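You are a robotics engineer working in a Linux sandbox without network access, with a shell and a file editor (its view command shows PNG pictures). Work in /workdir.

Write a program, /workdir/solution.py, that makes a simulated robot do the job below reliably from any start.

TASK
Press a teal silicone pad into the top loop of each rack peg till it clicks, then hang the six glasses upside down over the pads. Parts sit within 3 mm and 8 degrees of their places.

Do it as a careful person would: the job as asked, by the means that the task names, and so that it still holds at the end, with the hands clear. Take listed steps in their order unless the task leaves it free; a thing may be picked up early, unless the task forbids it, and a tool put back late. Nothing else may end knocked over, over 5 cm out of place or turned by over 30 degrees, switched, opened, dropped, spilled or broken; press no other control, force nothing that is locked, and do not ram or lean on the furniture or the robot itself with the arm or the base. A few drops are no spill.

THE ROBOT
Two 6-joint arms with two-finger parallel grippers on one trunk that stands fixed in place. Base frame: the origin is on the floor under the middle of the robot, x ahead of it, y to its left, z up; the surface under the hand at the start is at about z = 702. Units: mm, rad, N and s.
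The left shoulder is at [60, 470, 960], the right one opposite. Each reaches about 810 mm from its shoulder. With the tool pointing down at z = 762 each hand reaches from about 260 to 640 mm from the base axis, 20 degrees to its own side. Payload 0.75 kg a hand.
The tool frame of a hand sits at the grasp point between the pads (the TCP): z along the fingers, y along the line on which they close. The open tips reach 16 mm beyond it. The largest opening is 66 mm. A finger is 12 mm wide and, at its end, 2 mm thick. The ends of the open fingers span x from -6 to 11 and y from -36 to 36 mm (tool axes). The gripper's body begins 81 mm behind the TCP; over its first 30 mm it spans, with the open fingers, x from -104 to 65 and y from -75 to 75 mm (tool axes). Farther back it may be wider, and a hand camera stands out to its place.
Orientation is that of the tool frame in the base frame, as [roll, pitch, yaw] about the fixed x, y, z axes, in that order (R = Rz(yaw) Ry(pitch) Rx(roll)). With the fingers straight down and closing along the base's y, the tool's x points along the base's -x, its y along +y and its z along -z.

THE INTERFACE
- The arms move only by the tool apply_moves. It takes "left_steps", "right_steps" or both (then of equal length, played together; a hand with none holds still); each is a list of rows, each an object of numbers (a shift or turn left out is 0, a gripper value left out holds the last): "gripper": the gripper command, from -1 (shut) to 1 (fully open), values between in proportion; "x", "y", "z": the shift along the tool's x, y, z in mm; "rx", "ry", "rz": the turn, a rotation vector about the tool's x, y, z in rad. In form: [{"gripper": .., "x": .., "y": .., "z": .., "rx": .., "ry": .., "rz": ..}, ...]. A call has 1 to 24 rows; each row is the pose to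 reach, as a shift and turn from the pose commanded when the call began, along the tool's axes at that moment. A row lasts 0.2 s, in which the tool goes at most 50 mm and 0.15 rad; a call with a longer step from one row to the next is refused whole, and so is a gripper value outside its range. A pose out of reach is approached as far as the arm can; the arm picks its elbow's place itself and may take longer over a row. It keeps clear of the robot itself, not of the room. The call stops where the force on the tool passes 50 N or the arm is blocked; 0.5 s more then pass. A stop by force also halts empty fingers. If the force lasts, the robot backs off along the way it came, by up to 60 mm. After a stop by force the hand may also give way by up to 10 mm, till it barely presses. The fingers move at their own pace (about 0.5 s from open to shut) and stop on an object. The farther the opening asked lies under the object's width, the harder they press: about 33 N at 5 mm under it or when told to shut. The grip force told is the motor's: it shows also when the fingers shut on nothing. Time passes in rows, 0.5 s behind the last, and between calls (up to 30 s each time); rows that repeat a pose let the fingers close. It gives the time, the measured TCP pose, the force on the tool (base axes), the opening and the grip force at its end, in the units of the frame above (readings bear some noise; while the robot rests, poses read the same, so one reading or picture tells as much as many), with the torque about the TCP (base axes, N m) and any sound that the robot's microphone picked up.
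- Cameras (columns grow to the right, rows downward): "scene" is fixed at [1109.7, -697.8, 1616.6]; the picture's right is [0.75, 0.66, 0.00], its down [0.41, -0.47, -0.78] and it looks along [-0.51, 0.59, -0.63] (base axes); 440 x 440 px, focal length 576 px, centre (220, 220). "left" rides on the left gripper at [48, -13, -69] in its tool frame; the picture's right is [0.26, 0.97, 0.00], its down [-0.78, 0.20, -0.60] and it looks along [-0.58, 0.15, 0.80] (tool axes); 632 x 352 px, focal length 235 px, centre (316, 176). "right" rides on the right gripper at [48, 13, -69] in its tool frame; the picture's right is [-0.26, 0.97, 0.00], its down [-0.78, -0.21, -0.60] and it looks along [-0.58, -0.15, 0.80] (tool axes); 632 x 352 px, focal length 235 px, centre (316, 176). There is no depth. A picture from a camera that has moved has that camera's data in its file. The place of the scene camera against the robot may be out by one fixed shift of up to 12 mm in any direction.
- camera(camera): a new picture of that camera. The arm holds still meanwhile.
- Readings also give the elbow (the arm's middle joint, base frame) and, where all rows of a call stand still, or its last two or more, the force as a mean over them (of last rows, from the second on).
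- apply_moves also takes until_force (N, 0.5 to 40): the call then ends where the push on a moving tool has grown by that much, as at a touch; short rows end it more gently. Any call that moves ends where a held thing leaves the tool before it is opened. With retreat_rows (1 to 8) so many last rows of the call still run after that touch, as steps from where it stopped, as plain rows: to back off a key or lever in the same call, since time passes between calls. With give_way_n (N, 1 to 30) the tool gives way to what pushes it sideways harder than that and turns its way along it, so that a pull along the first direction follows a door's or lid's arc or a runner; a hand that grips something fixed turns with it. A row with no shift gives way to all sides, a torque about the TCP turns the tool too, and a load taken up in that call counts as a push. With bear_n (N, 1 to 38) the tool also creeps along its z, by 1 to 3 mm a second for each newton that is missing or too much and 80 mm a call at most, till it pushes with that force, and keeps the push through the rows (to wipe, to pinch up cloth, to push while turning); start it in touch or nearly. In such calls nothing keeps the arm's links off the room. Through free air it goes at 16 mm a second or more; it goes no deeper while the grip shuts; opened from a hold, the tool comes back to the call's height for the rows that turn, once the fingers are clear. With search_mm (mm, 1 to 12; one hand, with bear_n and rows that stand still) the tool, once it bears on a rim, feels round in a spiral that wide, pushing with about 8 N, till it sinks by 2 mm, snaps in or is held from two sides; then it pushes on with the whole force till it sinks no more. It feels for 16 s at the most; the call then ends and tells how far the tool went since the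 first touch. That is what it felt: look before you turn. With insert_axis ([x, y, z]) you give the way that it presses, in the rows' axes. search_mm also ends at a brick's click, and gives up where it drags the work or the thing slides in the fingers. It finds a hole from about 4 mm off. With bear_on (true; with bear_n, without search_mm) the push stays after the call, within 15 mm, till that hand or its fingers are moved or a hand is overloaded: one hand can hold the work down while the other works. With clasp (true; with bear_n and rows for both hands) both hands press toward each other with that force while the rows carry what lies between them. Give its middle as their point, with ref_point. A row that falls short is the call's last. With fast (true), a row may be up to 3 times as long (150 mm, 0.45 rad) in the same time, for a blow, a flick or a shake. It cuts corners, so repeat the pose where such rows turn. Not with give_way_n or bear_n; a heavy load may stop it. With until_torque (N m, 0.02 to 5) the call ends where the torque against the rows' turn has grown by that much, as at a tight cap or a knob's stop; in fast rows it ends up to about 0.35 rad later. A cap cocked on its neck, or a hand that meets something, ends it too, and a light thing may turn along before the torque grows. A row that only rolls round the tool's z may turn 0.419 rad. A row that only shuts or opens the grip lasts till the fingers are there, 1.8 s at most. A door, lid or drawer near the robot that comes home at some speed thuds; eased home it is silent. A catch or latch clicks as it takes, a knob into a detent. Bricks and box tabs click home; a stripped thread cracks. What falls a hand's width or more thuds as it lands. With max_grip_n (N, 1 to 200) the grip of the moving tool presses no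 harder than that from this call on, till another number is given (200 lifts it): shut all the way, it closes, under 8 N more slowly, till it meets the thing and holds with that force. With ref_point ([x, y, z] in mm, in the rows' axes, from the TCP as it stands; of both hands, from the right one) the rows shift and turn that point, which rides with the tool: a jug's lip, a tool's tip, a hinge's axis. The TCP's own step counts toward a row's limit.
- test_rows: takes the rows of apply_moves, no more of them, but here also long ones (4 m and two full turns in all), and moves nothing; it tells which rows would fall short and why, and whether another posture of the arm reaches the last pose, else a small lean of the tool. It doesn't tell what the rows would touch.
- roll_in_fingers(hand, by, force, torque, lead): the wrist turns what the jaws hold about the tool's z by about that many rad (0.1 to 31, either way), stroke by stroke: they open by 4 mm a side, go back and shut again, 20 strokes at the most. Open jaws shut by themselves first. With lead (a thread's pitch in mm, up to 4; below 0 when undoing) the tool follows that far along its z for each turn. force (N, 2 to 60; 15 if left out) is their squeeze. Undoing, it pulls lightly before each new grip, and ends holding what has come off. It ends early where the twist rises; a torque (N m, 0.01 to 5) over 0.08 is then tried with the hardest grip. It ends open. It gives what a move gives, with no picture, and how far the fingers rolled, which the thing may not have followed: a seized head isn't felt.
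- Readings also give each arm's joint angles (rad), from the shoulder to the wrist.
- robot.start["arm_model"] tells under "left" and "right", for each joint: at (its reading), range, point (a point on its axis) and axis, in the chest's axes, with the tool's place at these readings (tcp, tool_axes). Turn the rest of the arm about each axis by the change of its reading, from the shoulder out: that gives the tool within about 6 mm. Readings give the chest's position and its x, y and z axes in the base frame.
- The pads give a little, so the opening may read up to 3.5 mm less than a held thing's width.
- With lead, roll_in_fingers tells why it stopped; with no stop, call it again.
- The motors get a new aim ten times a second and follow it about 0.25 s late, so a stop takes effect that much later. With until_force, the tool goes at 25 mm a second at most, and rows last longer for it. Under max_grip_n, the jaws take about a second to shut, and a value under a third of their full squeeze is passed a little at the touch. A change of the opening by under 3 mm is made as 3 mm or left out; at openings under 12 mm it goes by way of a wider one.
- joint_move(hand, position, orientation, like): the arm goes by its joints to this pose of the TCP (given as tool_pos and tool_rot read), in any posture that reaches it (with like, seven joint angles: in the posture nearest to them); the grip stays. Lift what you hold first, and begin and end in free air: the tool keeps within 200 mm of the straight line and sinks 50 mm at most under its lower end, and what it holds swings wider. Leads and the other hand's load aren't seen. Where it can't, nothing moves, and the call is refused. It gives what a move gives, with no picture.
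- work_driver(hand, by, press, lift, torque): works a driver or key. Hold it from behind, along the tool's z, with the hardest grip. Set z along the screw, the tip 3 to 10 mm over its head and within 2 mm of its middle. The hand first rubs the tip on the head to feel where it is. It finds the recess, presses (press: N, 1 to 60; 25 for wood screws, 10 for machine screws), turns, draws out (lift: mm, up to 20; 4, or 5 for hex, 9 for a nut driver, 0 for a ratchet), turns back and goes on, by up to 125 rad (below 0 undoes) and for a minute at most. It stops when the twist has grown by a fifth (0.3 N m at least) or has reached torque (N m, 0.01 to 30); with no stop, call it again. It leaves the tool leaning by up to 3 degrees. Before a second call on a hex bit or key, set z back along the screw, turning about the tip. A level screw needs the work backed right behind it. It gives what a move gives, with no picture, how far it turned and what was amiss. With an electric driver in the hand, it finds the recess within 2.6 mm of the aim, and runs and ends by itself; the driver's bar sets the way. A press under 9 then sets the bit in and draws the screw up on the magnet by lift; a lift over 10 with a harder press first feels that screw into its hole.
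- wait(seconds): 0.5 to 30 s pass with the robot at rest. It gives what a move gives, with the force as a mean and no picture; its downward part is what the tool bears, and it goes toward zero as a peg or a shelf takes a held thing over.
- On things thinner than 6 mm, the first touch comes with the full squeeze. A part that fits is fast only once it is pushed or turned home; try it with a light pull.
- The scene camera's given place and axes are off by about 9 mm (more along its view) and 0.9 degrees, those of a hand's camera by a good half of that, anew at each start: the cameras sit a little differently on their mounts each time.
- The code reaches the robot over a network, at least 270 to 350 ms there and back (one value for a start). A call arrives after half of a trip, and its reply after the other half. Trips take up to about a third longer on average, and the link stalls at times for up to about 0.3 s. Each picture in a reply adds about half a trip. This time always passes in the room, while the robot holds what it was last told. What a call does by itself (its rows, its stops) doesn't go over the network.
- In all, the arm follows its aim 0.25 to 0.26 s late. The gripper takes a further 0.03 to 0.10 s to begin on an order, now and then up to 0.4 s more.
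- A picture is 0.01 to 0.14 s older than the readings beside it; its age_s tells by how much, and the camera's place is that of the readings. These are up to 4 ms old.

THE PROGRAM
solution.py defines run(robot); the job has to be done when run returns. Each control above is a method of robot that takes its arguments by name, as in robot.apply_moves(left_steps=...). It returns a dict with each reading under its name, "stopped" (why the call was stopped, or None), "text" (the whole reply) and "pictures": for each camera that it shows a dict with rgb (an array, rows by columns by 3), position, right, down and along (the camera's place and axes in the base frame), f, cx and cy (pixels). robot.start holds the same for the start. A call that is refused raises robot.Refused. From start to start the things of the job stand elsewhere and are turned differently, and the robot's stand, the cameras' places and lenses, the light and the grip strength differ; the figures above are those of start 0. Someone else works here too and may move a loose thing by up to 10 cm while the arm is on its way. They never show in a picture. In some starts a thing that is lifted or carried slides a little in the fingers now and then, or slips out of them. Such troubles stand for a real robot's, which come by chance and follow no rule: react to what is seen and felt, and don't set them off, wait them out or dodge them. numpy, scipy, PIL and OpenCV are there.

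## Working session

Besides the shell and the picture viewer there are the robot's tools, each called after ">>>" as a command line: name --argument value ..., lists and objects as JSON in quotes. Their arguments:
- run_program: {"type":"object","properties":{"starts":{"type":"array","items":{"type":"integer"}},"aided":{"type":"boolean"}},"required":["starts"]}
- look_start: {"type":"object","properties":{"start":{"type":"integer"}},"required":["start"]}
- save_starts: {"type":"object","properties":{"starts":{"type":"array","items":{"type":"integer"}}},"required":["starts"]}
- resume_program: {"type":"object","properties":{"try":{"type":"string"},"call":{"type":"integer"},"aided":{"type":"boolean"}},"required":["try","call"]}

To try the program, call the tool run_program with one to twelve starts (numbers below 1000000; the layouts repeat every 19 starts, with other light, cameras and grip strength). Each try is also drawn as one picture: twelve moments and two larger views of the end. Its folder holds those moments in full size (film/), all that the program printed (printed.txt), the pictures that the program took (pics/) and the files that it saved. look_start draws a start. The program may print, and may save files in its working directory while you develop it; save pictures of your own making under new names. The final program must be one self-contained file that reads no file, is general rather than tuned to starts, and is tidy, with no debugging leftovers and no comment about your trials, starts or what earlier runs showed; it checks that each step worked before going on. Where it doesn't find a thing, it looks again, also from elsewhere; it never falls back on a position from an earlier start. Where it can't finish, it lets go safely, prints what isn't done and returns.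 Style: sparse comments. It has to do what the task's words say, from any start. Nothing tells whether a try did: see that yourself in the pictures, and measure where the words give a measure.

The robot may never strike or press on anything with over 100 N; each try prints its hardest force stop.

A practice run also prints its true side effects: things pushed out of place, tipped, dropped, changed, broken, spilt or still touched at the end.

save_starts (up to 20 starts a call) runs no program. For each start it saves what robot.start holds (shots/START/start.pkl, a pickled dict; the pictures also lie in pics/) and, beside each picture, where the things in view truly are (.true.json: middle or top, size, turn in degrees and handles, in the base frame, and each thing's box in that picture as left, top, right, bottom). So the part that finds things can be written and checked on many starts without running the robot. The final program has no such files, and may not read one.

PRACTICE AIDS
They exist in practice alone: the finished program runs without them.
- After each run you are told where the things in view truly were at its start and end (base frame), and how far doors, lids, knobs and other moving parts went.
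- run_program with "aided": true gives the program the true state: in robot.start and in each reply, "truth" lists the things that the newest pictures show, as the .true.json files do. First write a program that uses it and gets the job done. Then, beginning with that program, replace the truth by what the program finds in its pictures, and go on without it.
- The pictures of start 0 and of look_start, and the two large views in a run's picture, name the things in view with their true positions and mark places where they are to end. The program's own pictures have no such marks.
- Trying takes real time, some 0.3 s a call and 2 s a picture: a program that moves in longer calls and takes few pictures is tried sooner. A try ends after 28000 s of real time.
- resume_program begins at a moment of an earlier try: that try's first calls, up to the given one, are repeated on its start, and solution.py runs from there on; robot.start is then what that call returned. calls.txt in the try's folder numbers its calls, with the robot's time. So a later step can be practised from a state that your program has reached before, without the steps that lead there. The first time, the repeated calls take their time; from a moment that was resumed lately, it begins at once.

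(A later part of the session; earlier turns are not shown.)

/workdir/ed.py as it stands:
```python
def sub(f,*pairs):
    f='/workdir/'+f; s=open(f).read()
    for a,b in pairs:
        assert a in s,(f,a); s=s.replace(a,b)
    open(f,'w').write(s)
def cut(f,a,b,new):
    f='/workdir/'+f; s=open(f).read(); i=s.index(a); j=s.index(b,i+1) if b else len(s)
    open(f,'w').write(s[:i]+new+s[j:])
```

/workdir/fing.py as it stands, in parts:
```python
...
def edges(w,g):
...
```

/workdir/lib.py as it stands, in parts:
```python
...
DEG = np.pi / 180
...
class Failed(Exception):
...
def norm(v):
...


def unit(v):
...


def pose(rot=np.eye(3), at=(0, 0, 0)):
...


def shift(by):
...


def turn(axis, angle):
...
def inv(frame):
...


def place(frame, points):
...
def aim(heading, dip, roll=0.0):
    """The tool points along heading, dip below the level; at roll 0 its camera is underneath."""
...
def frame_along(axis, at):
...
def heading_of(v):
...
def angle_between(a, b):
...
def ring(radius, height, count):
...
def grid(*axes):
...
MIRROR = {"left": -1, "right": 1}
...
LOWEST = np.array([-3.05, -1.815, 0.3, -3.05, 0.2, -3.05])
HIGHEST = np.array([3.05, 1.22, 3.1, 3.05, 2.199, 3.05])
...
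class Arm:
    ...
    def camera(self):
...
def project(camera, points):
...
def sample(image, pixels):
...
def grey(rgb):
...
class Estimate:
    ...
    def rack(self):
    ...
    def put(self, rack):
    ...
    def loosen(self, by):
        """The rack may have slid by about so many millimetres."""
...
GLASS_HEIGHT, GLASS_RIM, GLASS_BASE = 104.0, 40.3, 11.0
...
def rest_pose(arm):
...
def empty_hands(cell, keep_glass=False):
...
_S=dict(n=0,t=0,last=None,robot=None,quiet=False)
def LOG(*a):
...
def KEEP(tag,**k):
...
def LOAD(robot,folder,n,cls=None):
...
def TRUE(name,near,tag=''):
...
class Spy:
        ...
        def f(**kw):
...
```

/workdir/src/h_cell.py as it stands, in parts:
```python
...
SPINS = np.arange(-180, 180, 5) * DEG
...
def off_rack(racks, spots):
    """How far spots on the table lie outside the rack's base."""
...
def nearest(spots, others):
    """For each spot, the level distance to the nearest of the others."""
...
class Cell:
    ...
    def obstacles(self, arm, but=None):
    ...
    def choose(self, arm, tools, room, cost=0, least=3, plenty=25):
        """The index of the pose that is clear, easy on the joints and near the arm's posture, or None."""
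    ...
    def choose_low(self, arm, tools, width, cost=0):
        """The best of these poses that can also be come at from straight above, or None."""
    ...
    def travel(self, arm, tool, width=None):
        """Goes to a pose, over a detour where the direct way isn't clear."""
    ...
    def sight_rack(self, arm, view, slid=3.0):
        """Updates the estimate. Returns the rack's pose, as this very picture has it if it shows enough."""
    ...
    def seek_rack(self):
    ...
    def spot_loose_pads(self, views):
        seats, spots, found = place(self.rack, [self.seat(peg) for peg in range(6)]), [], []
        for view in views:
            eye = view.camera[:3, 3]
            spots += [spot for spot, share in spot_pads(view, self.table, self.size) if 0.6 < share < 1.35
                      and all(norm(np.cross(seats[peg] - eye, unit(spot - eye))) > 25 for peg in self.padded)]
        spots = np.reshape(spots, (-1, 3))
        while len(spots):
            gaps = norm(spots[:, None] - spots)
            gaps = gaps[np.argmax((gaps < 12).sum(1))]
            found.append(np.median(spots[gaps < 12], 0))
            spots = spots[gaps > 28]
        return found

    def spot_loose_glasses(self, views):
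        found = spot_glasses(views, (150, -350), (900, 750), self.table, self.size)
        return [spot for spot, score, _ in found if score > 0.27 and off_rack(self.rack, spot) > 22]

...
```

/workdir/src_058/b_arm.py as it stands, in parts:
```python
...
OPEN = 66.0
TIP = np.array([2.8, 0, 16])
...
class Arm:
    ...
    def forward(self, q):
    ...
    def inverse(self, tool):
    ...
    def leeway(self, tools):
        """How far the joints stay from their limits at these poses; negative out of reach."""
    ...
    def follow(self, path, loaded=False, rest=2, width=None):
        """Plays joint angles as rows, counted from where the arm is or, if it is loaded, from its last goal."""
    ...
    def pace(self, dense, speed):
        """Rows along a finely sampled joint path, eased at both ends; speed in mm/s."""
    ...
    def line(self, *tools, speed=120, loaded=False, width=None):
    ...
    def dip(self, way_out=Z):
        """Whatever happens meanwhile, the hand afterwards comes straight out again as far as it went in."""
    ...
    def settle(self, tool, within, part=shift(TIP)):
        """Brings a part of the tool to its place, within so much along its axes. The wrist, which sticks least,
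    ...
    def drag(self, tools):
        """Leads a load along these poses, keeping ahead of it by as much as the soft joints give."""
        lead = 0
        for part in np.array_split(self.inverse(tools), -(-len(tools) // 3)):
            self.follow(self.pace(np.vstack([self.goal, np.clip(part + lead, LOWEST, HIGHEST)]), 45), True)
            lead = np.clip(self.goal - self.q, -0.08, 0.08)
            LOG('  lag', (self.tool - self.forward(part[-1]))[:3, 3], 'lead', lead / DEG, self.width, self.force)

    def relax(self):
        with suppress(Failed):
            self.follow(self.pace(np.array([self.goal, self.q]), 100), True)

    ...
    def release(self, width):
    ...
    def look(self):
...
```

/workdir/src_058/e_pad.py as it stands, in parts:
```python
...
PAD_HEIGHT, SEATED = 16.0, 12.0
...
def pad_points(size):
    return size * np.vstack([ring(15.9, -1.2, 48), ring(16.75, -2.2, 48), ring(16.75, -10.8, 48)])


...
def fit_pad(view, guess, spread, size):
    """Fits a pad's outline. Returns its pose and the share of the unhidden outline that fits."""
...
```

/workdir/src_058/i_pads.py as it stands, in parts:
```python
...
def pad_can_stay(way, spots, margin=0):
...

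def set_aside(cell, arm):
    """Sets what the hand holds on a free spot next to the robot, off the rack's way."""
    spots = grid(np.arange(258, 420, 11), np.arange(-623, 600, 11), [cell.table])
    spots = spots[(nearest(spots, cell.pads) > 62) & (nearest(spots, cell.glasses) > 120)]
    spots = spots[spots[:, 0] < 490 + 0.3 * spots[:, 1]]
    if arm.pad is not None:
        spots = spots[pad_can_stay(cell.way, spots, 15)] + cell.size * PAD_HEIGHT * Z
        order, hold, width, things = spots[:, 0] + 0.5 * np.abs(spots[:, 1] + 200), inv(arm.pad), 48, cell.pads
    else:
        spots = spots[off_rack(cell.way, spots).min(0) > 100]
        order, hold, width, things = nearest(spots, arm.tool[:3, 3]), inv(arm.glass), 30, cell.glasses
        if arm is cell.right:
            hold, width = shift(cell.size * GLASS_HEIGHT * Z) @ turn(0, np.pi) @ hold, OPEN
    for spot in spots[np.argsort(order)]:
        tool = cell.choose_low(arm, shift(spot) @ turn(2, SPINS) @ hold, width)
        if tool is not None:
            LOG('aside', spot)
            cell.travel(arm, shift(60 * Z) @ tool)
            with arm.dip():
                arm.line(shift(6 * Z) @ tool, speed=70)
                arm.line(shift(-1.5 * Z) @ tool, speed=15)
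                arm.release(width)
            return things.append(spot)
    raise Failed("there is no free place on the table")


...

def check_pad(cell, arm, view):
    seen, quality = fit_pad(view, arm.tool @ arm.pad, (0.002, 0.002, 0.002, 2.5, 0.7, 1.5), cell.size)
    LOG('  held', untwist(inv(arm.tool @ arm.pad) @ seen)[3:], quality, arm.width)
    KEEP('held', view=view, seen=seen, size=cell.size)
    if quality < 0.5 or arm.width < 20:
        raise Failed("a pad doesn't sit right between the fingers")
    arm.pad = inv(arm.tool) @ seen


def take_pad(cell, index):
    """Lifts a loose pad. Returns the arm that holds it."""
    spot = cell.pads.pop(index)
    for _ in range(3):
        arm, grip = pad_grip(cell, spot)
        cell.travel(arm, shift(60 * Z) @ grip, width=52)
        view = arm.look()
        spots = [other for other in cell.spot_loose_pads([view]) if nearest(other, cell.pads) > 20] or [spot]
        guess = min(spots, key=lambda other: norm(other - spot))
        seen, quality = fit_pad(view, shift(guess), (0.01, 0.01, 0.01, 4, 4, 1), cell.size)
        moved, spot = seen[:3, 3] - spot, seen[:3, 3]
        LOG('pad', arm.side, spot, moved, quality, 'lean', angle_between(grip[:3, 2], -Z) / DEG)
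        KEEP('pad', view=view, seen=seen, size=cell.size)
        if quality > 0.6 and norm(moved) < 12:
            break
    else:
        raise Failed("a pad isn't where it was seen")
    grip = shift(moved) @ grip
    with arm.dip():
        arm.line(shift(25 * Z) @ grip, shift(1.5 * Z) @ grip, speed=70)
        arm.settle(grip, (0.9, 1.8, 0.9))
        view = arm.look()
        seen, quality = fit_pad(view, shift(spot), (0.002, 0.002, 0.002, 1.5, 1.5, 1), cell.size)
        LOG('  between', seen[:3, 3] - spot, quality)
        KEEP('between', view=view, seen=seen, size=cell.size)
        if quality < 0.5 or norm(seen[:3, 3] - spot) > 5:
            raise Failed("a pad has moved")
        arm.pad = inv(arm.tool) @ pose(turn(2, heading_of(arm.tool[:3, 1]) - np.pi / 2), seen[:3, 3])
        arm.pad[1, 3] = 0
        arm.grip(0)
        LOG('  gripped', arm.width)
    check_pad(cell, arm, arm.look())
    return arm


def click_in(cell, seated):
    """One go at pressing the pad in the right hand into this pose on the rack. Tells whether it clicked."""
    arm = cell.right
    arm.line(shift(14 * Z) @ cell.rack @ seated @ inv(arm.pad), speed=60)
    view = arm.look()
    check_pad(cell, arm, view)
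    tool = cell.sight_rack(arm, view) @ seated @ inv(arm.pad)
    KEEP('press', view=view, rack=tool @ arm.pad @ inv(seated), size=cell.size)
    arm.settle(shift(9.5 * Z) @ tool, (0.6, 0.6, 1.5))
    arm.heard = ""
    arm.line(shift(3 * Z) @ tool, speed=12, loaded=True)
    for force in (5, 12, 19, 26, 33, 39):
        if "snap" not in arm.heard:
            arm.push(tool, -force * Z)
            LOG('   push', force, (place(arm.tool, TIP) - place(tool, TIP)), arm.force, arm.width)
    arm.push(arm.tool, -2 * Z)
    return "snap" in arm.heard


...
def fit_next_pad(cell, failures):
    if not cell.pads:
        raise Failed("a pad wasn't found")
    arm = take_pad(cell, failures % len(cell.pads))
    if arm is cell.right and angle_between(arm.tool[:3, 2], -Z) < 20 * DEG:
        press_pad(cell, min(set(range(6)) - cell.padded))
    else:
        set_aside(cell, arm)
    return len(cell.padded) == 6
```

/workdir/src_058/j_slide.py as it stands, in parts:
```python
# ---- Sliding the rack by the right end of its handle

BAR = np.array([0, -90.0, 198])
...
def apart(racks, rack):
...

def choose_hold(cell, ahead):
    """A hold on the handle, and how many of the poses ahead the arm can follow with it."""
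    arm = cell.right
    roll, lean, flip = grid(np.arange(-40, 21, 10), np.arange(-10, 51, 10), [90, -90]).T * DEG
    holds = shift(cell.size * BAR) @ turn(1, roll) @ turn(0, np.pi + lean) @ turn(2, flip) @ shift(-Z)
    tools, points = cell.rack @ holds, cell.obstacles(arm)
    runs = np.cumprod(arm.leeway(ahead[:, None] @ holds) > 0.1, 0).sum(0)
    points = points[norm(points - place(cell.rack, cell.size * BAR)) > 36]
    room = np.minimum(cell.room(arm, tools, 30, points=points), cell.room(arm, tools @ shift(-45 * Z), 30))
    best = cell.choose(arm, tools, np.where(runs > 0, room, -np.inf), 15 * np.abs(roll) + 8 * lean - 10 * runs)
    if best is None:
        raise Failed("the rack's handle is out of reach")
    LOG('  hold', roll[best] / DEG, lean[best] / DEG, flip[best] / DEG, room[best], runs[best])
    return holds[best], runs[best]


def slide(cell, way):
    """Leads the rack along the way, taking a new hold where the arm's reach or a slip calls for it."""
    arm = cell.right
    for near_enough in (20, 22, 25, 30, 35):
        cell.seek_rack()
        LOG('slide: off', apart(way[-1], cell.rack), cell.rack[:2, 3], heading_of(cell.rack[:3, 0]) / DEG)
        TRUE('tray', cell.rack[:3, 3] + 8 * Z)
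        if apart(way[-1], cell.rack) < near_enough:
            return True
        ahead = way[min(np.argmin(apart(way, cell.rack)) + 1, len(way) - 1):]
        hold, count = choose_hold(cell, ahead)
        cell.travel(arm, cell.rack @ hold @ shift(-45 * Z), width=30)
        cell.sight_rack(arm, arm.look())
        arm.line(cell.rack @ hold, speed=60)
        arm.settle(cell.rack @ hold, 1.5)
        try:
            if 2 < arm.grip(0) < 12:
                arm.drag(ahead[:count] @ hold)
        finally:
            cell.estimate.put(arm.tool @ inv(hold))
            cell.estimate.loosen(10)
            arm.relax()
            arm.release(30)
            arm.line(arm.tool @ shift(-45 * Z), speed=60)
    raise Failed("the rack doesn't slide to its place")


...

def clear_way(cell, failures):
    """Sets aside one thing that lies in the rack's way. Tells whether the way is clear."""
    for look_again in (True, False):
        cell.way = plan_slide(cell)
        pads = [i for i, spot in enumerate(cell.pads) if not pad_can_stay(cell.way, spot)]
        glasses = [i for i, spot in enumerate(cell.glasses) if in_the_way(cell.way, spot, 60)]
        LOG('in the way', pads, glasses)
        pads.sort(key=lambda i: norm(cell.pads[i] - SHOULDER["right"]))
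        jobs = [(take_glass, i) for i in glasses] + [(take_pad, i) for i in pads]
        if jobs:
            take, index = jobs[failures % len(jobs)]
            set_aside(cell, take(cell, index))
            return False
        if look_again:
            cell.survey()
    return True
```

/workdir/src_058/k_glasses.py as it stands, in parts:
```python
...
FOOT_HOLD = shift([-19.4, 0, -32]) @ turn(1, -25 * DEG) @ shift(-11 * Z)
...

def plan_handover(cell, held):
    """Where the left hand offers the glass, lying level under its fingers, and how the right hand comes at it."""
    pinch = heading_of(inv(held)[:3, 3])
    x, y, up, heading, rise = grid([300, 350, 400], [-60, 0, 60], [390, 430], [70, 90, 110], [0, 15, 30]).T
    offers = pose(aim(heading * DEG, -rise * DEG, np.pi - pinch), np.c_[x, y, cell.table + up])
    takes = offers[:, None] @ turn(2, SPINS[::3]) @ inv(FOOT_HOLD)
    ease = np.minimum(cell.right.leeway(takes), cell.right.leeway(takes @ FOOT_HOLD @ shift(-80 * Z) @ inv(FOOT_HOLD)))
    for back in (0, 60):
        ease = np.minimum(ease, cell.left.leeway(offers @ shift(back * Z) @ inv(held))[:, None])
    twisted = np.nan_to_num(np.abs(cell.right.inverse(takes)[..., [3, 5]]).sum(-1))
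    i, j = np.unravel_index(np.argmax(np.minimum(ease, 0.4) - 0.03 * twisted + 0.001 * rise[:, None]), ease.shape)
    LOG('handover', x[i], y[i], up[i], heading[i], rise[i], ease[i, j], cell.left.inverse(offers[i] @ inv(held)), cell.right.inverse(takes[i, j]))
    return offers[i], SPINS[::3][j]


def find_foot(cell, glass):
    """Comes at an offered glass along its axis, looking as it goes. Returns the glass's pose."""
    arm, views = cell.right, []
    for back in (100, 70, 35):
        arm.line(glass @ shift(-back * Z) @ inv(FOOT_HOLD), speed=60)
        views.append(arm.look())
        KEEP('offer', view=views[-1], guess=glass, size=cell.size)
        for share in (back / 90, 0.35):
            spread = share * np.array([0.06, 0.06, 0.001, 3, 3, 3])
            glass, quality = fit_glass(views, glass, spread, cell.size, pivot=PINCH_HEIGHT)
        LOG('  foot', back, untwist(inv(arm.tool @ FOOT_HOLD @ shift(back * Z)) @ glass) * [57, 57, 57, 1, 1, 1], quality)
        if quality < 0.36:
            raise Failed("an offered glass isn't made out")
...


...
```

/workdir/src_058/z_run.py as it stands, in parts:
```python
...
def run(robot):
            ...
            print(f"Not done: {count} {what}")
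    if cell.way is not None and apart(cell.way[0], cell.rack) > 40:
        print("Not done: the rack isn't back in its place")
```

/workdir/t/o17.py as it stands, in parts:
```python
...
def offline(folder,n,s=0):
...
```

View /workdir/tmp/a.png

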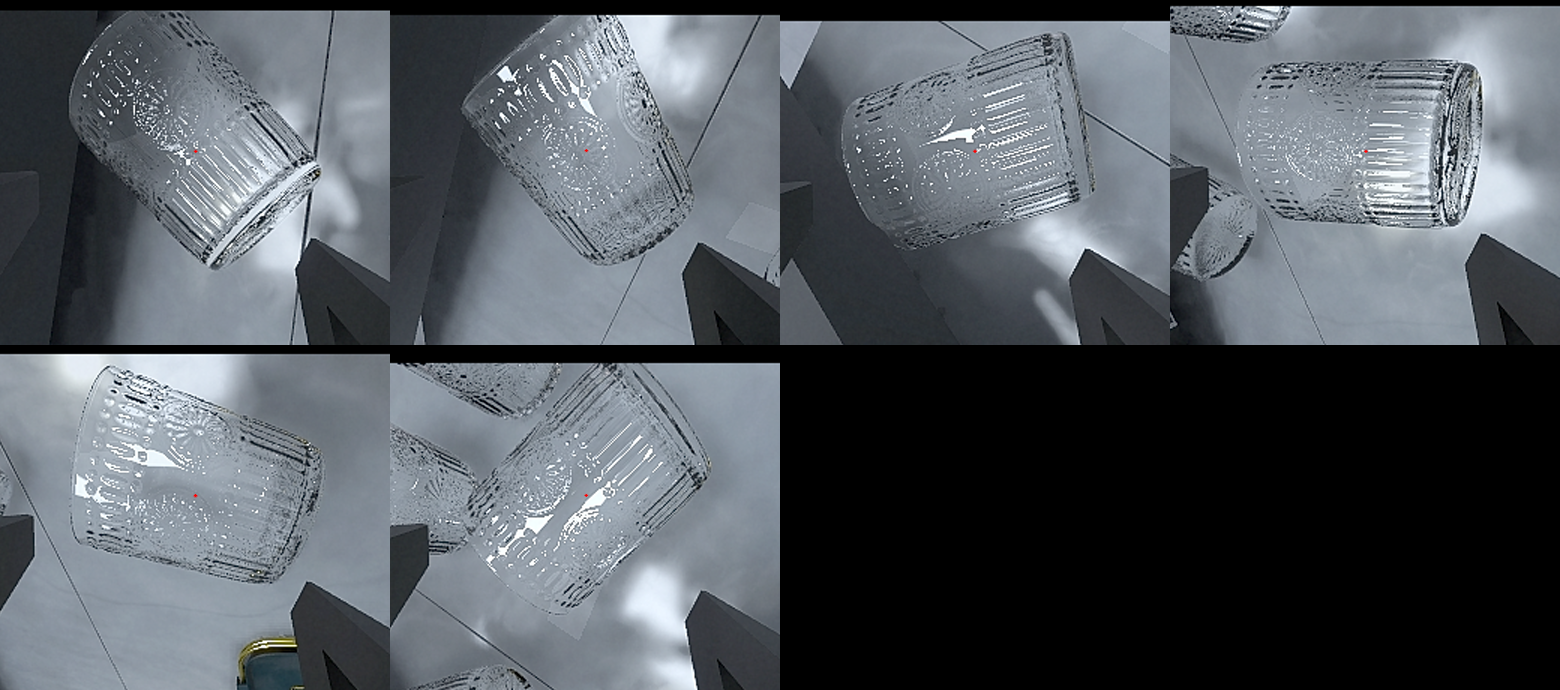

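```bash
cd /workdir && cat > /tmp/e1.py <<'EOF'
import sys; sys.path.insert(0,'/workdir')
from ed import *
sub('src/e_pad.py',('ring(16.75, -10.8, 48)])','ring(16.75, -10.8, 48), ring(9.3, -16, 24)])'))
open('/workdir/src/e_pad.py','a').write('''

def shows_plug(view, pad, size):
    """Whether rings show in what should be a pad's smooth top."""
    rings = size * np.array([ring(r, -3, 48) for r in np.arange(6, 14.1, 0.5)])
    shades = sample(np.log(grey(view.rgb) + 5), project(inv(pad) @ view.camera, rings)).reshape(-1, 8, 6).mean(2)
    return np.median(np.abs(shades[2:] - shades[:-2]).max(0)) > 0.075
''')
cut('src/i_pads.py','def set_aside','def check_pad','''def free_spots(cell):
    """Spots on the strip of table next to the robot, well in from its edges."""
    spots = grid(np.arange(258, 420, 11), np.arange(-601, 600, 11), [cell.table])
    x, y, _ = spots.T
    spots = spots[(x > 172 + 0.23 * np.abs(y)) & (x < 490 + 0.3 * y) & (place(inv(cell.way[0]), spots)[:, 1] < 420)]
    return spots[(nearest(spots, cell.pads) > 62) & (nearest(spots, cell.glasses) > 120)]


def pad_places(cell, arm):
    """Spots for a held pad, each with the tool poses that set it down as near upright as can be, and their costs."""
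    spots = free_spots(cell)
    spots = spots[pad_can_stay(cell.way[np.argmin(apart(cell.way, cell.rack)):], spots, 15)]
    tilt = np.ceil((angle_between(arm.pad[:3, 2], -Z) - 55 * DEG) / (np.pi / 2)) * np.pi / 2
    for spot in spots[np.argsort(spots[:, 0] + 0.5 * np.abs(spots[:, 1] + 200))]:
        pads = resting_pad(cell, spot, SPINS, tilt * np.sign(arm.pad[0, 2]))
        next_grips = cap_grips(cell, pads[0], heading_of(pads[:, :3, 2]), STEEP)
        cost = 100 * np.sin(tilt) * (cell.room(arm, next_grips, 52) < 8)
        yield spot + cell.size * PAD_HEIGHT * Z, pads @ inv(arm.pad), cost


def glass_places(cell, arm):
    spots = free_spots(cell)
    spots = spots[off_rack(cell.way, spots).min(0) > 100]
    stance = shift(cell.size * GLASS_HEIGHT * Z) @ turn(0, np.pi) if arm is cell.right else np.eye(4)
    for spot in spots[np.argsort(nearest(spots, arm.tool[:3, 3]))]:
        yield spot, shift(spot) @ turn(2, SPINS) @ stance @ inv(arm.glass), 0


def set_aside(cell, arm):
    """Sets what the hand holds on a free spot next to the robot, off the rack's way."""
    places, things = (glass_places, cell.glasses) if arm.pad is None else (pad_places, cell.pads)
    width = np.clip(arm.width + 17, 30, OPEN)
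    for spot, tools, cost in places(cell, arm):
        tool = cell.choose_low(arm, tools, width, cost)
        if tool is not None:
            LOG('aside', spot, 'lean', angle_between(tool[:3, 2], -Z) / DEG)
            cell.travel(arm, shift(60 * Z) @ tool)
            with arm.dip():
                arm.line(shift(6 * Z) @ tool, speed=70)
                arm.line(shift(-1.5 * Z) @ tool, speed=15)
                arm.release(width)
            return things.append(spot)
    raise Failed("there is no free place on the table")


# ---- Handling pads. One that has fallen over is righted by quarter turns, from one steep lean to the other.

STEEP = 41 * DEG


def resting_pad(cell, spot, heading, tilt):
    height = cell.table + cell.size * np.interp(abs(tilt), (0, np.pi / 2, np.pi), (10, 16.75, 6))
    return shift([*spot[:2], height]) @ turn(2, heading) @ turn(1, tilt) @ shift(6 * cell.size * Z)


def find_pad(cell, view, spot):
    """The pose of a pad on the table, upright, on its edge or upside down, and how well it fits."""
    def fit(heading, tilt, spread=(0.01, 0.01, 0.01, 4, 4, 1)):
        return fit_pad(view, resting_pad(cell, spot, heading, tilt), spread, cell.size)

    seen, quality = fit(0, 0)
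    if quality < 0.6:
        return max((fit(heading, np.pi / 2, (0.3, 0.01, 0.01, 1, 4, 4)) for heading in SPINS[::9]), key=lambda f: f[1])
    return fit(0, np.pi) if shows_plug(view, seen, cell.size) else (seen, quality)


def cap_grips(cell, pad, spin, lean):
    middle = np.maximum(place(pad, -6 * cell.size * Z), (-np.inf, -np.inf, cell.table + 8))
    return shift(middle) @ turn(2, spin) @ turn(1, np.pi + lean) @ shift(3 * Z - TIP)


def pad_grip(cell, pad):
    """The arm and the tool pose that take a pad across its cap."""
    spins = SPINS[::2] if abs(pad[2, 2]) > 0.5 else heading_of(pad[:3, 2]) + np.array([0, np.pi])
    leans = [0, STEEP] + ([15 * DEG, -15 * DEG, 30 * DEG] if pad[2, 2] > 0.5 else [])
    tools = cap_grips(cell, pad, *grid(spins, leans).T)
    for arm in (cell.right, cell.left):
        grip = cell.choose_low(arm, tools, 52, 50 * angle_between(tools[:, :3, 2], -pad[:3, 2]))
        if grip is not None:
            return arm, grip
    raise Failed("a pad lies where no hand can get at it")


''')
cut('src/i_pads.py','def take_pad','def click_in','''def take_pad(cell, index):
    """Lifts a loose pad. Returns the arm that holds it."""
    pad = resting_pad(cell, cell.pads.pop(index), 0, 0)
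    for _ in range(4):
        arm, grip = pad_grip(cell, pad)
        cell.travel(arm, shift(60 * Z) @ grip, width=52)
        view, expected = arm.look(), pad
        spots = [spot for spot in cell.spot_loose_pads([view]) if nearest(spot, cell.pads) > 20] or [pad[:3, 3]]
        pad, quality = find_pad(cell, view, spots[np.argmin(nearest(spots, pad[:3, 3]))])
        moved = (pad - expected)[:3, 3]
        LOG('pad', arm.side, pad[:3, 3], moved, quality, 'lean', angle_between(grip[:3, 2], -Z) / DEG, pad[:3, 2] if pad[2, 2] < 0.5 else '')
        KEEP('pad', view=view, seen=pad, size=cell.size)
        if quality > 0.6 and norm(moved) < 12 and angle_between(pad[:3, 2], expected[:3, 2]) < 8 * DEG:
            break
    else:
        raise Failed("a pad isn't where it was seen")
    grip = shift(moved) @ grip
    with arm.dip():
        arm.line(shift(25 * Z) @ grip, shift(1.5 * Z) @ grip, speed=70)
        arm.settle(grip, (0.9, 1.8, 0.9))
        view = arm.look()
        seen, quality = fit_pad(view, pad, (0.002, 0.002, 0.002, 1.5, 1.5, 1), cell.size)
        LOG('  between', (seen - pad)[:3, 3], quality)
        KEEP('between', view=view, seen=seen, size=cell.size)
        if quality < 0.5 or norm((seen - pad)[:3, 3]) > 5:
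            raise Failed("a pad has moved")
        held = inv(arm.tool) @ seen
        arm.pad = frame_along(unit(held[:3, 2] * [1, abs(pad[2, 2]), 1]), held[:3, 3] * [1, 0, 1])
        arm.grip(0)
        LOG('  gripped', arm.width)
    check_pad(cell, arm, arm.look())
    return arm


''')
sub('src/i_pads.py',('''        if "snap" not in arm.heard:
            arm.push''','''        if "snap" not in arm.heard and arm.tool[2, 3] > tool[2, 3] - 4:
            arm.push'''),
('angle_between(arm.tool[:3, 2], -Z) < 20 * DEG','angle_between(arm.pad[:3, 2], -Z) < 20 * DEG'))
sub('src/h_cell.py',('0.6 < share < 1.35','0.45 < share < 1.35'),('(150, -350), (900, 750)','(200, -350), (900, 750)'),('score > 0.27 and off_rack','score > 0.32 and off_rack'))
cut('src/b_arm.py','        lead = 0\n','    def relax','''        lead, most, path = 0, np.array([0.22] + [0.08] * 5), self.inverse(tools)
        for part in np.array_split(path, -(-len(path) // 3)) + [path[-1:]] * 5:
            self.follow(self.pace(np.vstack([self.goal, np.clip(part + lead, LOWEST, HIGHEST)]), 45), True)
            lead = np.clip(self.goal - self.q, -most, most)
            LOG('  lag', (self.tool - self.forward(part[-1]))[:3, 3], 'lead', lead / DEG, self.width, self.force)
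            if norm((self.tool - tools[-1])[:2, 3]) < 8:
                break

''')
sub('src/j_slide.py',('by the right end of its handle','by an end of its handle'))
cut('src/j_slide.py','def choose_hold','def clear_way','''def choose_hold(cell, ahead):
    """An arm, its hold on the handle, and how many of the poses ahead it can follow with it."""
    roll, lean, flip = grid(np.arange(-40, 21, 10), np.arange(-10, 51, 10), [90, -90]).T * DEG
    choices = []
    for arm in (cell.right, cell.left):
        bar = cell.size * BAR * [1, MIRROR[arm.side], 1]
        holds = shift(bar) @ turn(1, roll) @ turn(0, np.pi + MIRROR[arm.side] * lean) @ turn(2, flip) @ shift(-Z)
        tools, points = cell.rack @ holds, cell.obstacles(arm)
        runs = np.cumprod(arm.leeway(ahead[:, None] @ holds) > 0.1, 0).sum(0)
        points = points[norm(points - place(cell.rack, bar)) > 36]
        room = np.minimum(cell.room(arm, tools, 30, points=points), cell.room(arm, tools @ shift(-45 * Z), 30))
        best = cell.choose(arm, tools, np.where(runs > 0, room, -np.inf), 15 * np.abs(roll) + 8 * lean - 10 * runs)
        if best is not None:
            choices.append((arm, holds[best], runs[best]))
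            LOG('  hold', arm.side, roll[best] / DEG, lean[best] / DEG, flip[best] / DEG, room[best], runs[best])
    if not choices:
        raise Failed("the rack's handle is out of reach")
    return max(choices, key=lambda choice: choice[2])


def slide(cell, way, failures):
    """Leads the rack along the way, taking a new hold where an arm's reach or a slip calls for it."""
    for near_enough in np.array([20, 22, 25, 30, 35]) + 10 * failures:
        cell.seek_rack()
        LOG('slide: off', apart(way[-1], cell.rack), cell.rack[:2, 3], heading_of(cell.rack[:3, 0]) / DEG)
        TRUE('tray', cell.rack[:3, 3] + 8 * Z)
        if apart(way[-1], cell.rack) < near_enough:
            return True
        ahead = way[min(np.argmin(apart(way, cell.rack)) + 1, len(way) - 1):]
        arm, hold, count = choose_hold(cell, ahead)
        cell.travel(arm, cell.rack @ hold @ shift(-45 * Z), width=30)
        cell.sight_rack(arm, arm.look())
        with arm.dip(-arm.tool[:3, 2]):
            arm.line(cell.rack @ hold, speed=60)
            arm.settle(cell.rack @ hold, 1.5)
        try:
            if 2 < arm.grip(0) < 12:
                arm.drag(ahead[:count] @ hold)
        finally:
            cell.estimate.put(arm.tool @ inv(hold))
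            cell.estimate.loosen(10)
            arm.relax()
            arm.release(30)
            arm.line(arm.tool @ shift(-45 * Z), speed=60)
    raise Failed("the rack doesn't slide to its place")


def bring_rack(cell, failures):
    return slide(cell, cell.way, failures)


def return_rack(cell, failures):
    return cell.way is None or slide(cell, cell.way[::-1], failures)


''')
sub('src/j_slide.py',('''        with arm.dip(-arm.tool[:3, 2]):
            arm.line(cell.rack @ hold, speed=60)
            arm.settle(cell.rack @ hold, 1.5)
        try:
''','''        try:
            arm.line(cell.rack @ hold, speed=60)
            arm.settle(cell.rack @ hold, 1.5)
'''))
sub('src/z_run.py',('apart(cell.way[0], cell.rack) > 40','norm((cell.way[0] - cell.rack)[:2, 3]) > 45'))
EOF
python /tmp/e1.py && python build.py && cat t/o14.py t/o18.py
```

```text
"""kinematic dry run of the whole job; collects travel problems"""
import sys,time,pickle,copy; sys.path.insert(0,'/workdir'); sys.path.insert(0,'/workdir/t')
from o6 import *
lib._S['quiet']=True
def follow(self,path,loaded=False,rest=2,width=None):
    self.q=self.goal=path[-1]
    if width is not None: self.width=width
Arm.follow=follow
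probs=[]
def travel(self,arm,tool,width=None):
    if self.at_work not in (arm.side,None):
        idle,self.at_work=self.arms[self.at_work],None; self.travel(idle,rest_pose(idle))
    self.at_work=arm.side
    for a in self.arms.values(): a.robot=None
    probs.append((copy.deepcopy(self),arm.side,tool,width)); arm.follow([arm.inverse(tool)],width=width)
def pick(c,i):
    spot=c.pads.pop(i); arm,grip=pad_grip(c,spot); c.travel(arm,shift(60*Z)@grip,52); arm.line(grip)
    arm.pad=inv(arm.tool)@pose(turn(2,heading_of(arm.tool[:3,1])-np.pi/2),spot); arm.width=31; arm.rise(60); return arm
def pickg(c,i):
    arm,spot=c.left,c.glasses.pop(i); tools,lean=rim_grips(c,spot); grip=c.choose_low(arm,tools,30,50*lean)
    c.travel(arm,shift(60*Z)@grip,OPEN); arm.glass=inv(grip)@shift(spot); arm.width=4; return arm
if __name__=='__main__':
  Cell.travel=travel
  for s in range(19):
    c=fake(s); out=[]
    try:
      while True:
        c.way=plan_slide(c)
        pads=[i for i,p in enumerate(c.pads) if not pad_can_stay(c.way,p)]; pads.sort(key=lambda i: norm(c.pads[i]-SHOULDER['right']))
        gl=[i for i,p in enumerate(c.glasses) if in_the_way(c.way,p,60)]
        if gl: set_aside(c,pickg(c,gl[0])); out.append('G')
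        elif pads: set_aside(c,pick(c,pads[0])); out.append('p')
        else: break
      c.estimate.put(c.way[-1]); c.right.q=c.right.inverse(rest_pose(c.right))
      while c.pads:
        arm=pick(c,0); out.append('%d'%(angle_between(arm.tool[:3,2],-Z)/DEG+.5))
        if arm is c.left or angle_between(arm.tool[:3,2],-Z)>20*DEG: set_aside(c,arm); continue
        peg=len(c.padded); tool=c.choose_low(arm,c.rack@shift(c.seat(peg))@turn(2,SPINS)@inv(arm.pad),46); c.travel(arm,shift(60*Z)@tool); arm.pad=None; arm.width=46; c.padded.add(peg)
      while c.glasses:
        arm=pickg(c,np.argmin(nearest(c.glasses,SHOULDER['left'])))
        if angle_between(arm.tool[:3,2],-Z)>24*DEG: set_aside(c,arm); out.append('G'); continue
        offer,spin=plan_handover(c,arm.glass); c.travel(arm,offer@inv(arm.glass)); glass=offer@turn(2,spin); c.at_work=None
        c.travel(c.right,glass@shift(-100*Z)@inv(FOOT_HOLD),OPEN); c.right.glass=FOOT_HOLD; arm.glass=None; arm.width=24; arm.line(shift(60*glass[:3,2])@arm.tool); c.at_work='left'
        peg=(1,4,0,2,3,5)[len(c.hung)]; go_over_peg(c,peg,FOOT_HOLD,120); c.right.glass=None; c.hung[peg]=0
    except Failed as e: out.append(str(e))
    print(s,*out,len(probs))
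  pickle.dump(probs,open('/workdir/tmp/probs.pkl','wb'))
import sys,pickle; sys.path.insert(0,'/workdir'); sys.path.insert(0,'/workdir/t')
from o14 import *
def explore(cell,held):
    pinch = heading_of(inv(held)[:3, 3])
    x, y, up, heading, rise = grid([280,320,360,400,440], [0,40,80,120,160,200], [130,160,190,220,250], [50,70, 90, 110,130], [-15,0, 15, 30]).T
    offers = pose(aim(heading * DEG, -rise * DEG, np.pi - pinch), np.c_[x, y, cell.table + up])
    S=SPINS[::3]; ease=1
    for back in (0,100): ease=np.minimum(ease,cell.right.leeway(offers[:, None] @ turn(2,S) @ shift(-back*Z) @ inv(FOOT_HOLD)))
    ease=np.minimum(ease,cell.left.leeway(offers@inv(held))[:,None]); out=''
    cell.at_work='left'; PR=cell.obstacles(cell.right); cell.at_work='right'; PL=cell.obstacles(cell.left)
    for u in np.unique(up):
        E=np.where((up==u)[:,None],ease,-1); idx=np.argsort(-E.ravel())[:600]; i,j=np.unravel_index(idx,E.shape)
        room=np.min([cell.room(cell.right,offers[i]@turn(2,S[j])@shift(-b*Z)@inv(FOOT_HOLD),points=PR) for b in (0,100)]+[cell.room(cell.left,offers[i]@inv(held),points=PL)],0)
        k=np.argmax(room>30); a=i[k]
        out+=' | %d: %.2f (%d,%d h%d r%d s%d)'%(u,E[a,j[k]] if room[k]>30 else -1,x[a],y[a],heading[a],rise[a],S[j[k]]/DEG)
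    return out
for s in (0,2,4,6,9,13,17):
    c=fake(s); c.way=plan_slide(c); c.estimate.put(c.way[-1]); c.pads=[]; c.padded=set(range(6)); c.hung={p:0 for p in range(5)}
    arm=pickg(c,np.argmin(nearest(c.glasses,SHOULDER['left'])))
    print(s,c.rack[:2,3].round(),explore(c,arm.glass))
```

```bash
cd /workdir && cat > /tmp/e1.py <<'EOF'
import sys; sys.path.insert(0,'/workdir')
from ed import *
cut('src/k_glasses.py','def plan_handover','def find_foot','''def plan_handover(cell, held):
    """Where the left hand offers the glass, level under its fingers and low, and how the right hand comes at it."""
    left, right, pinch = cell.left, cell.right, heading_of(inv(held)[:3, 3])
    x, y, heading, dip, spin = grid([280, 320, 370], [0, 60, 120], [70, 90, 110], [-15, 0, 15], SPINS[::3]).T
    for up in (170, 205, 250, 320, 400):
        offers = pose(aim(heading * DEG, dip * DEG, np.pi - pinch), np.c_[x, y, np.full(len(x), cell.table + up)])
        poses = [(right, offers @ turn(2, spin) @ shift(-back * Z) @ inv(FOOT_HOLD)) for back in (0, 50, 100)]
        poses.append((left, offers @ inv(held)))
        ease = np.min([arm.leeway(tools) for arm, tools in poses], 0)
        twisted = np.nan_to_num(np.abs(right.inverse(poses[0][1])[:, [3, 5]]).sum(1))
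        order = np.argsort(0.03 * twisted - np.minimum(ease, 0.45))[:(ease > 0.3).sum()]
        for some in np.array_split(order, 8):
            room = np.min([cell.room(arm, tools[some]) for arm, tools in poses], 0)
            for best in some[room > 35]:
                LOG('handover', x[best], y[best], up, heading[best], dip[best], ease[best], left.inverse(poses[3][1][best]), right.inverse(poses[0][1][best]))
                return offers[best], spin[best]
    raise Failed("there is no room to hand a glass over")


''')
sub('t/o14.py',('arm,grip=pad_grip(c,spot)','arm,grip=pad_grip(c,shift(spot))'),("c.travel(arm,offer@inv(arm.glass));","out.append('h%d'%(offer[2,3]-c.table+.5)); c.travel(arm,offer@inv(arm.glass));"),("out.append('p')","out.append('p%d,%d'%tuple(c.pads[-1][:2]))"))
EOF
python /tmp/e1.py && python build.py && time python t/o14.py; cat t/o15.py
```

```text
0 p258,-117 p258,-51 p258,15 p269,-403 0 0 0 0 0 15 h205 h205 h170 h170 h170 G h205 58
1 p258,-326 p258,-62 p258,4 p269,-392 p280,-458 0 15 0 0 0 15 h205 h170 h205 h205 h250 G h205 118
2 G p258,-51 p258,15 p280,-414 p291,-480 p346,-436 0 0 0 15 15 0 h205 h205 h205 h205 h170 h205 179
3 p258,-73 p258,-7 p291,-403 p280,-469 15 0 0 0 15 15 h205 h170 h205 h205 h170 h205 235
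4 p258,-326 p258,-62 p258,4 p269,-392 0 0 15 0 0 15 h205 h170 h205 h170 h205 h205 291
5 p258,-117 p258,-51 p258,15 p269,-403 p313,-18 p280,-469 0 0 0 15 0 15 h205 h205 h170 h170 h170 h170 351
6 p258,-128 p258,-62 p258,4 p269,-403 p313,-29 p280,-469 0 0 0 15 0 15 h170 h170 h170 h170 h170 G h170 413
7 p258,-326 p258,-73 p258,-7 p291,-381 0 0 15 0 0 15 h250 h170 h205 h205 h205 h205 469
8 p258,-326 p258,-73 p258,-7 p269,-392 0 0 15 0 0 15 h205 h205 h205 h205 h205 G h205 527
9 p258,-117 p258,-51 p258,15 p269,-403 30 0 0 0 0 0 15 h170 h170 h170 h170 G h170 G h170 589
10 p258,-106 p258,-40 p258,26 p269,-403 p313,-7 p302,-458 0 0 0 15 0 15 h205 h205 h205 h170 h170 h170 649
11 p258,-128 p258,-62 p258,4 p269,-403 p313,-29 p280,-469 0 0 0 15 0 15 h205 h205 h170 h170 h170 G h170 711
12 p258,-139 p258,-73 p258,-7 p313,-40 p269,-403 0 0 0 0 0 15 h205 h170 h170 h170 h170 G h170 771
13 p258,-62 p258,4 p280,-414 p291,-480 p346,-436 p302,-546 0 0 15 15 0 15 h205 h205 h170 h170 h170 h205 831
14 p258,-128 p258,-62 p258,4 p269,-403 p313,-29 there is no free place on the table 843
15 p258,-139 p258,-73 p258,-7 p313,-40 p269,-403 p280,-469 0 0 0 0 15 15 h205 h205 h170 h170 h170 h170 903
16 p258,-95 p258,-29 p280,-370 p258,37 p313,4 p280,-436 0 0 0 0 0 15 h205 h205 h205 h170 h170 G h205 965
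17 G p258,-117 p269,-403 p280,-469 p302,-535 p346,-447 0 0 15 15 15 0 h205 h205 h170 h170 h170 G h170 1028
18 G p258,-128 p258,-62 p291,-425 p291,-491 p346,-458 p302,-557 0 0 0 15 0 15 h205 h205 h170 h170 h170 h170 1091
import sys,time,pickle,copy; sys.path.insert(0,'/workdir'); sys.path.insert(0,'/workdir/t')
from lib import *
probs=pickle.load(open('/workdir/tmp/probs.pkl','rb'))
def old(c,arm,tool,goal,random):
    for stray in np.linspace(0, 0.9, 300) ** 1.3:
        vias = arm.q + np.outer(np.sort(random.beta(0.4, 0.4, 2)), goal - arm.q)
        vias += stray * random.normal([0, -1, 0, 0, 0.3, 0], [0.4, 0.5, 0.5, 0.4, 0.5, 0.4], (2, 6))
        yield vias
def new(c,arm,tool,goal,random):
    ends=np.array([arm.tool,tool])
    for stray in np.linspace(0, 1, 300):
        level=ends[:,2,3].min()+random.uniform(0,400*stray**.2)
        lifted=arm.inverse(shift(np.outer(np.maximum(level-ends[:,2,3],0),Z))@ends)
        vias=np.where(np.isnan(lifted),[arm.q,goal],lifted)
        vias += stray * random.random() * random.normal([0, -0.4, 0, 0, 0, 0], 0.5, (2, 6))
        yield vias
def solve(c,side,tool,width,gen):
    arm=c.arms[side]; goal, points, random = arm.inverse(tool), c.obstacles(arm), np.random.default_rng(1)
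    load = [] if arm.glass is None else [place(arm.glass, GLASS_POINTS)]
    for n,vias in enumerate(gen(c,arm,tool,goal,random)):
        stops = [arm.q, *np.clip(vias, LOWEST, HIGHEST), goal]
        path = np.vstack([np.linspace(a, b, 16) for a, b in zip(stops, stops[1:])])
        tools = arm.forward(path); tips = place(tools, TIP)
        height = place(tools, np.vstack([hand_corners(OPEN)] + load))[..., 2].min(1) - c.table
        if not opens_up(height, tips[:, :2], 0.5, 130): continue
        room = clearance(arm, path, points, c.table, max(arm.width, width or 0), arm.glass)
        if opens_up(room, tips, 0.2, max(30-n/7,9)): return n,norm(np.diff(tips,axis=0)).sum(),room[[0,-1]].min()
    return 999,0,room[[0,-1]].min() if 'room' in dir() else 0
for g in sys.argv[1:]:
    t0=time.time(); R=np.array([solve(*p,globals()[g]) for p in probs])
    print(g,np.percentile(R[:,0],[50,90,97,99,100]),(R[:,0]>150).sum(),(R[:,0]==999).sum(),R[:,1].mean(),time.time()-t0)
    for i in np.nonzero(R[:,0]>100)[0][:8]:
        c,side,tool,w=probs[i]; a=c.arms[side]; print('  ',i,R[i],side,a.tool[:3,3].round(),tool[:3,3].round(),a.q,a.inverse(tool),a.glass is not None)
real	0m25.773s
user	0m25.586s
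sys	0m0.376s
```

```bash
cd /workdir && cat > /tmp/e1.py <<'EOF'
import sys; sys.path.insert(0,'/workdir')
from ed import *
sub('src/i_pads.py',('''    spots = spots[pad_can_stay(cell.way[np.argmin(apart(cell.way, cell.rack)):], spots, 15)]
''','''    spots = spots[pad_can_stay(cell.rack[None], spots, 15)]
    lasting = pad_can_stay(cell.way[np.argmin(apart(cell.way, cell.rack)):], spots, 15)
'''),('np.abs(spots[:, 1] + 200))]','np.abs(spots[:, 1] + 200) - 1000 * lasting)]'))
EOF
python /tmp/e1.py && python build.py && python t/o14.py | grep '^14\|there\|hand'; python t/o15.py new; cat > t/e25.py <<'EOF'
def _run(robot):
    cell=LOAD(robot,'058_start5',181); robot.camera(camera='scene'); W=_S['W']
    cell.pads=[np.r_[place(W,t['centre'])[:2],cell.table+16] for t in sorted(things('silicone'),key=lambda t:-t['tilt'])]
    cell.glasses=[np.r_[place(W,t['centre'])[:2],cell.table] for t in things('embossed')]
    for k in range(12):
        try:
            arm=take_pad(cell,0); set_aside(cell,arm); robot.camera(camera='scene'); LOG([(*t['centre'][:2],t['tilt']) for t in things('silicone')])
            if max(t['tilt'] for t in things('silicone'))<5 and k>6: break
        except Failed as e: LOG('x',e); empty_hands(cell)
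EOF
python build.py t/e25.py
```

```text
14 p258,-128 p258,-62 p258,4 p269,-403 p313,-29 p379,-18 p302,-458 0 0 0 15 0 15 h205 h170 h170 h170 h170 G h205 897
new [  3.   23.6  48.   60.  114. ] 0 0 444.4672261471355 24.766859531402588
   425 [107.   818.79  20.98] right [ 435. -215.  939.] [ 262. -331.  777.] [ 0.6   0.37  1.47  0.    1.3  -0.93] [0.4  0.22 2.47 0.47 0.58 0.87] False
   481 [114.   604.75  14.3 ] right [ 438. -222.  952.] [ 264. -328.  790.] [ 0.58  0.35  1.45 -0.    1.34  0.66] [0.46 0.23 2.37 0.28 0.75 0.58] False
```

>>> resume_program --try "058_start5" --call 181 --aided true

```text
start 5: the program crashed; ended at 406 s after 13 calls; force stops 0; side effects: glass is still touched; peg pad is still touched; glass was dropped, not set down; glass was dropped, not set down; glass was dropped, not set down; picture: runs/060_start5/film.png
truly, at the start (base frame, mm): embossed glass middle [338.0, 382.0, 760.0], turned -51.0 degrees; embossed glass middle [445.0, 406.0, 760.0], turned -40.0 degrees; embossed glass middle [374.0, 209.0, 760.0], turned -25.0 degrees; embossed glass middle [564.0, 245.0, 760.0], turned 26.0 degrees; embossed glass middle [613.0, 392.0, 760.0], turned 177.0 degrees; embossed glass middle [683.0, 274.0, 760.0], turned -176.0 degrees; silicone pad middle [438.0, -33.0, 716.0], turned 43.0 degrees; silicone pad middle [620.0, -156.0, 716.0], turned 8.0 degrees; silicone pad middle [318.0, -181.0, 716.0], turned -61.0 degrees; silicone pad middle [529.0, -166.0, 716.0], turned 99.0 degrees; silicone pad middle [589.0, -231.0, 716.0], turned 113.0 degrees; silicone pad middle [531.0, -259.0, 716.0], turned 123.0 degrees; glass rack middle [573.0, 38.0, 823.0], turned -74.0 degrees; drip tray middle [573.0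, 38.0, 716.0], turned -74.0 degrees
truly, at the end (base frame, mm): embossed glass middle [335.0, 401.0, 760.0], turned -52.0 degrees; embossed glass middle [445.0, 406.0, 760.0], turned -40.0 degrees; embossed glass middle [234.0, 268.0, 746.0], turned -101.0 degrees; embossed glass middle [415.0, 289.0, 747.0], turned 76.0 degrees; embossed glass middle [613.0, 392.0, 760.0], turned 177.0 degrees; embossed glass middle [683.0, 274.0, 760.0], turned -176.0 degrees; silicone pad middle [353.0, -221.0, 716.0], turned 28.0 degrees; silicone pad middle [390.0, -143.0, 773.0], turned 69.0 degrees; silicone pad middle [386.0, -240.0, 725.0], turned 147.0 degrees; silicone pad middle [363.0, -170.0, 716.0], turned 96.0 degrees; silicone pad middle [346.0, -326.0, 716.0], turned 135.0 degrees; glass rack middle [573.0, 38.0, 823.0], turned -74.0 degrees; drip tray middle [573.0, 38.0, 716.0], turned -74.0 degrees; folded paper middle [636.0, -255.0, 714.0], its own corners [[621.0, -194.0, 721.0], [644.0, -318.0, 709.0], [651.0, -317.0, 709.0], [627.0, -193.0, 721.0]], 100% lying open; folded paper middle [710.0, -174.0, 714.0], its own corners [[670.0, -245.0, 713.0], [744.0, -168.0, 708.0], [699.0, -140.0, 708.0], [665.0, -242.0, 713.0]], 100% lying open; folded paper middle [693.0, -291.0, 712.0], its own corners [[694.0, -229.0, 709.0], [686.0, -353.0, 716.0], [694.0, -353.0, 716.0], [699.0, -229.0, 709.0]], 100% lying open
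Traceback (most recent call last):
  File "solution.py", line 1760, in _run
    arm=take_pad(cell,0); set_aside(cell,arm); robot.camera(camera='scene'); LOG([(*t['centre'][:2],t['tilt']) for t in things('silicone')])
                          ~~~~~~~~~^^^^^^^^^^
  File "solution.py", line 1140, in set_aside
    raise Failed("there is no free place on the table")
<run_path>.Failed: there is no free place on the table

During handling of the above exception, another exception occurred:

Traceback (most recent call last):
  File "solution.py", line 1736, in run
    def run(robot): _run(Spy(robot))
                    ~~~~^^^^^^^^^^^^
  File "solution.py", line 1762, in _run
    except Failed as e: LOG('x',e); empty_hands(cell)
                                    ~~~~~~~~~~~^^^^^^
  File "solution.py", line 1621, in empty_hands
    set_aside(cell, arm)
    ~~~~~~~~~^^^^^^^^^^^
  File "solution.py", line 1140, in set_aside
    raise Failed("there is no free place on the table")
<run_path>.Failed: there is no free place on the table
```

```bash
cd /workdir && ./L 060
```

```text
/workdir/runs/060_start5
186 388 pad right [390.83 -144.9 707.76] [-0.25 1.35 -18.42] 1.0 lean 0.0 [-0. -0. -1.]
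189 397 pad right [390.9 -145.76 708.74] [0.07 -0.86 0.98] 1.0 lean 41.0 [0. 0. -1.]
191 400 between [0.17 0.59 -0.08] 1.0
192 402 gripped 31.0
194 405 held [0.6 0.15 1.58] 1.0 31.0
194 405 x there is no free place on the table
  File "solution.py", line 1140, in set_aside
    raise Failed("there is no free place on the table")
<run_path>.Failed: there is no free place on the table
```

```bash
cd /workdir && sed -i 's/SPINS, tilt \* np.sign(arm.pad\[0, 2\]))/SPINS, -tilt * np.sign(arm.pad[0, 2]))/' src/i_pads.py && python build.py t/e25.py && cat > /tmp/a.py <<'EOF'
import sys; sys.path.insert(0,'/workdir/t')
from o17 import *
import o14
c=offline('058_start5',181); c.pads=[]; c.glasses=[]
for a in c.arms.values(): a.q=a.goal=a.inverse(rest_pose(a))
for brought in (0,1):
  if brought: c.estimate.put(c.way[-1]); c.padded={0,1}; c.pads=[np.array([258,y,724.]) for y in (-117,-51,-403)]
  pad=resting_pad(c,(390,-145+200*brought),0,np.pi)
  for k in range(2):
    arm,grip=pad_grip(c,pad); held=inv(grip)@pad; arm.pad=frame_along(unit(held[:3,2]),held[:3,3]); arm.q=arm.inverse(shift(60*Z)@grip); arm.width=31
    for spot,tools,cost in pad_places(c,arm):
        tool=c.choose_low(arm,tools,48,cost)
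        if tool is not None: break
    pad=tool@arm.pad; print(arm.side,grip[:3,2],spot,tool[:3,2],pad[:3,2],c.room(arm,tool[None],48))
EOF
python /tmp/a.py
```

```text
right [ 0.57 -0.33 -0.75] [ 258.   -117.    726.17] [-0.68  0.32 -0.66] [-0.91  0.42 -0.  ] [25.14]
right [ 0. -0. -1.] [ 258.   -117.    726.17] [-0.  0. -1.] [-1.  0.  0.] [16.8]
right [ 0.62  0.22 -0.75] [258.    15.   726.17] [-0.2   0.73 -0.66] [-0.26  0.97 -0.  ] [14.18]
right [-0.17  0.63 -0.75] [258.    15.   726.17] [-0.22  0.62 -0.75] [-0.34  0.94 -0.  ] [11.68]
```

```bash
cd /workdir && cat > /tmp/e1.py <<'EOF'
import sys; sys.path.insert(0,'/workdir')
from ed import *
sub('src/i_pads.py',('''        next_grips = cap_grips(cell, pads[0], heading_of(pads[:, :3, 2]), STEEP)
        cost = 100 * np.sin(tilt) * (cell.room(arm, next_grips, 52) < 8)
        yield spot + cell.size * PAD_HEIGHT * Z, pads @ inv(arm.pad), cost
''','''        if tilt:
            next_grips = cap_grips(cell, pads[0], heading_of(pads[:, :3, 2]), STEEP)
            pads = pads[(cell.room(arm, next_grips, 52) > 10) & (arm.leeway(next_grips) > 0.25)]
        if len(pads):
            yield spot + cell.size * PAD_HEIGHT * Z, pads @ inv(arm.pad)
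'''),(' as can be, and their costs.',' as can be.'),('@ stance @ inv(arm.glass), 0','@ stance @ inv(arm.glass)'),('for spot, tools, cost in places','for spot, tools in places'),('choose_low(arm, tools, width, cost)','choose_low(arm, tools, width)'))
EOF
python /tmp/e1.py; python build.py t/e25.py; sed -i 's/,cost//g' /tmp/a.py; python /tmp/a.py
```

```text
right [ 0.57 -0.33 -0.75] [ 269.   -106.    726.17] [ 0.07 -0.75 -0.66] [ 0.09 -1.   -0.  ] [3.11]
right [-0.06  0.65 -0.75] [ 258.   -117.    726.17] [-0.38  0.65 -0.66] [ 0. -0.  1.] [18.42]
right [ 0.62  0.22 -0.75] [ 291.   -502.    726.17] [-0.2   0.73 -0.66] [-0.26  0.97 -0.  ] [25.14]
right [ 0.17 -0.63 -0.75] [258.    15.   726.17] [-0.2   0.73 -0.66] [0. 0. 1.] [12.45]
```

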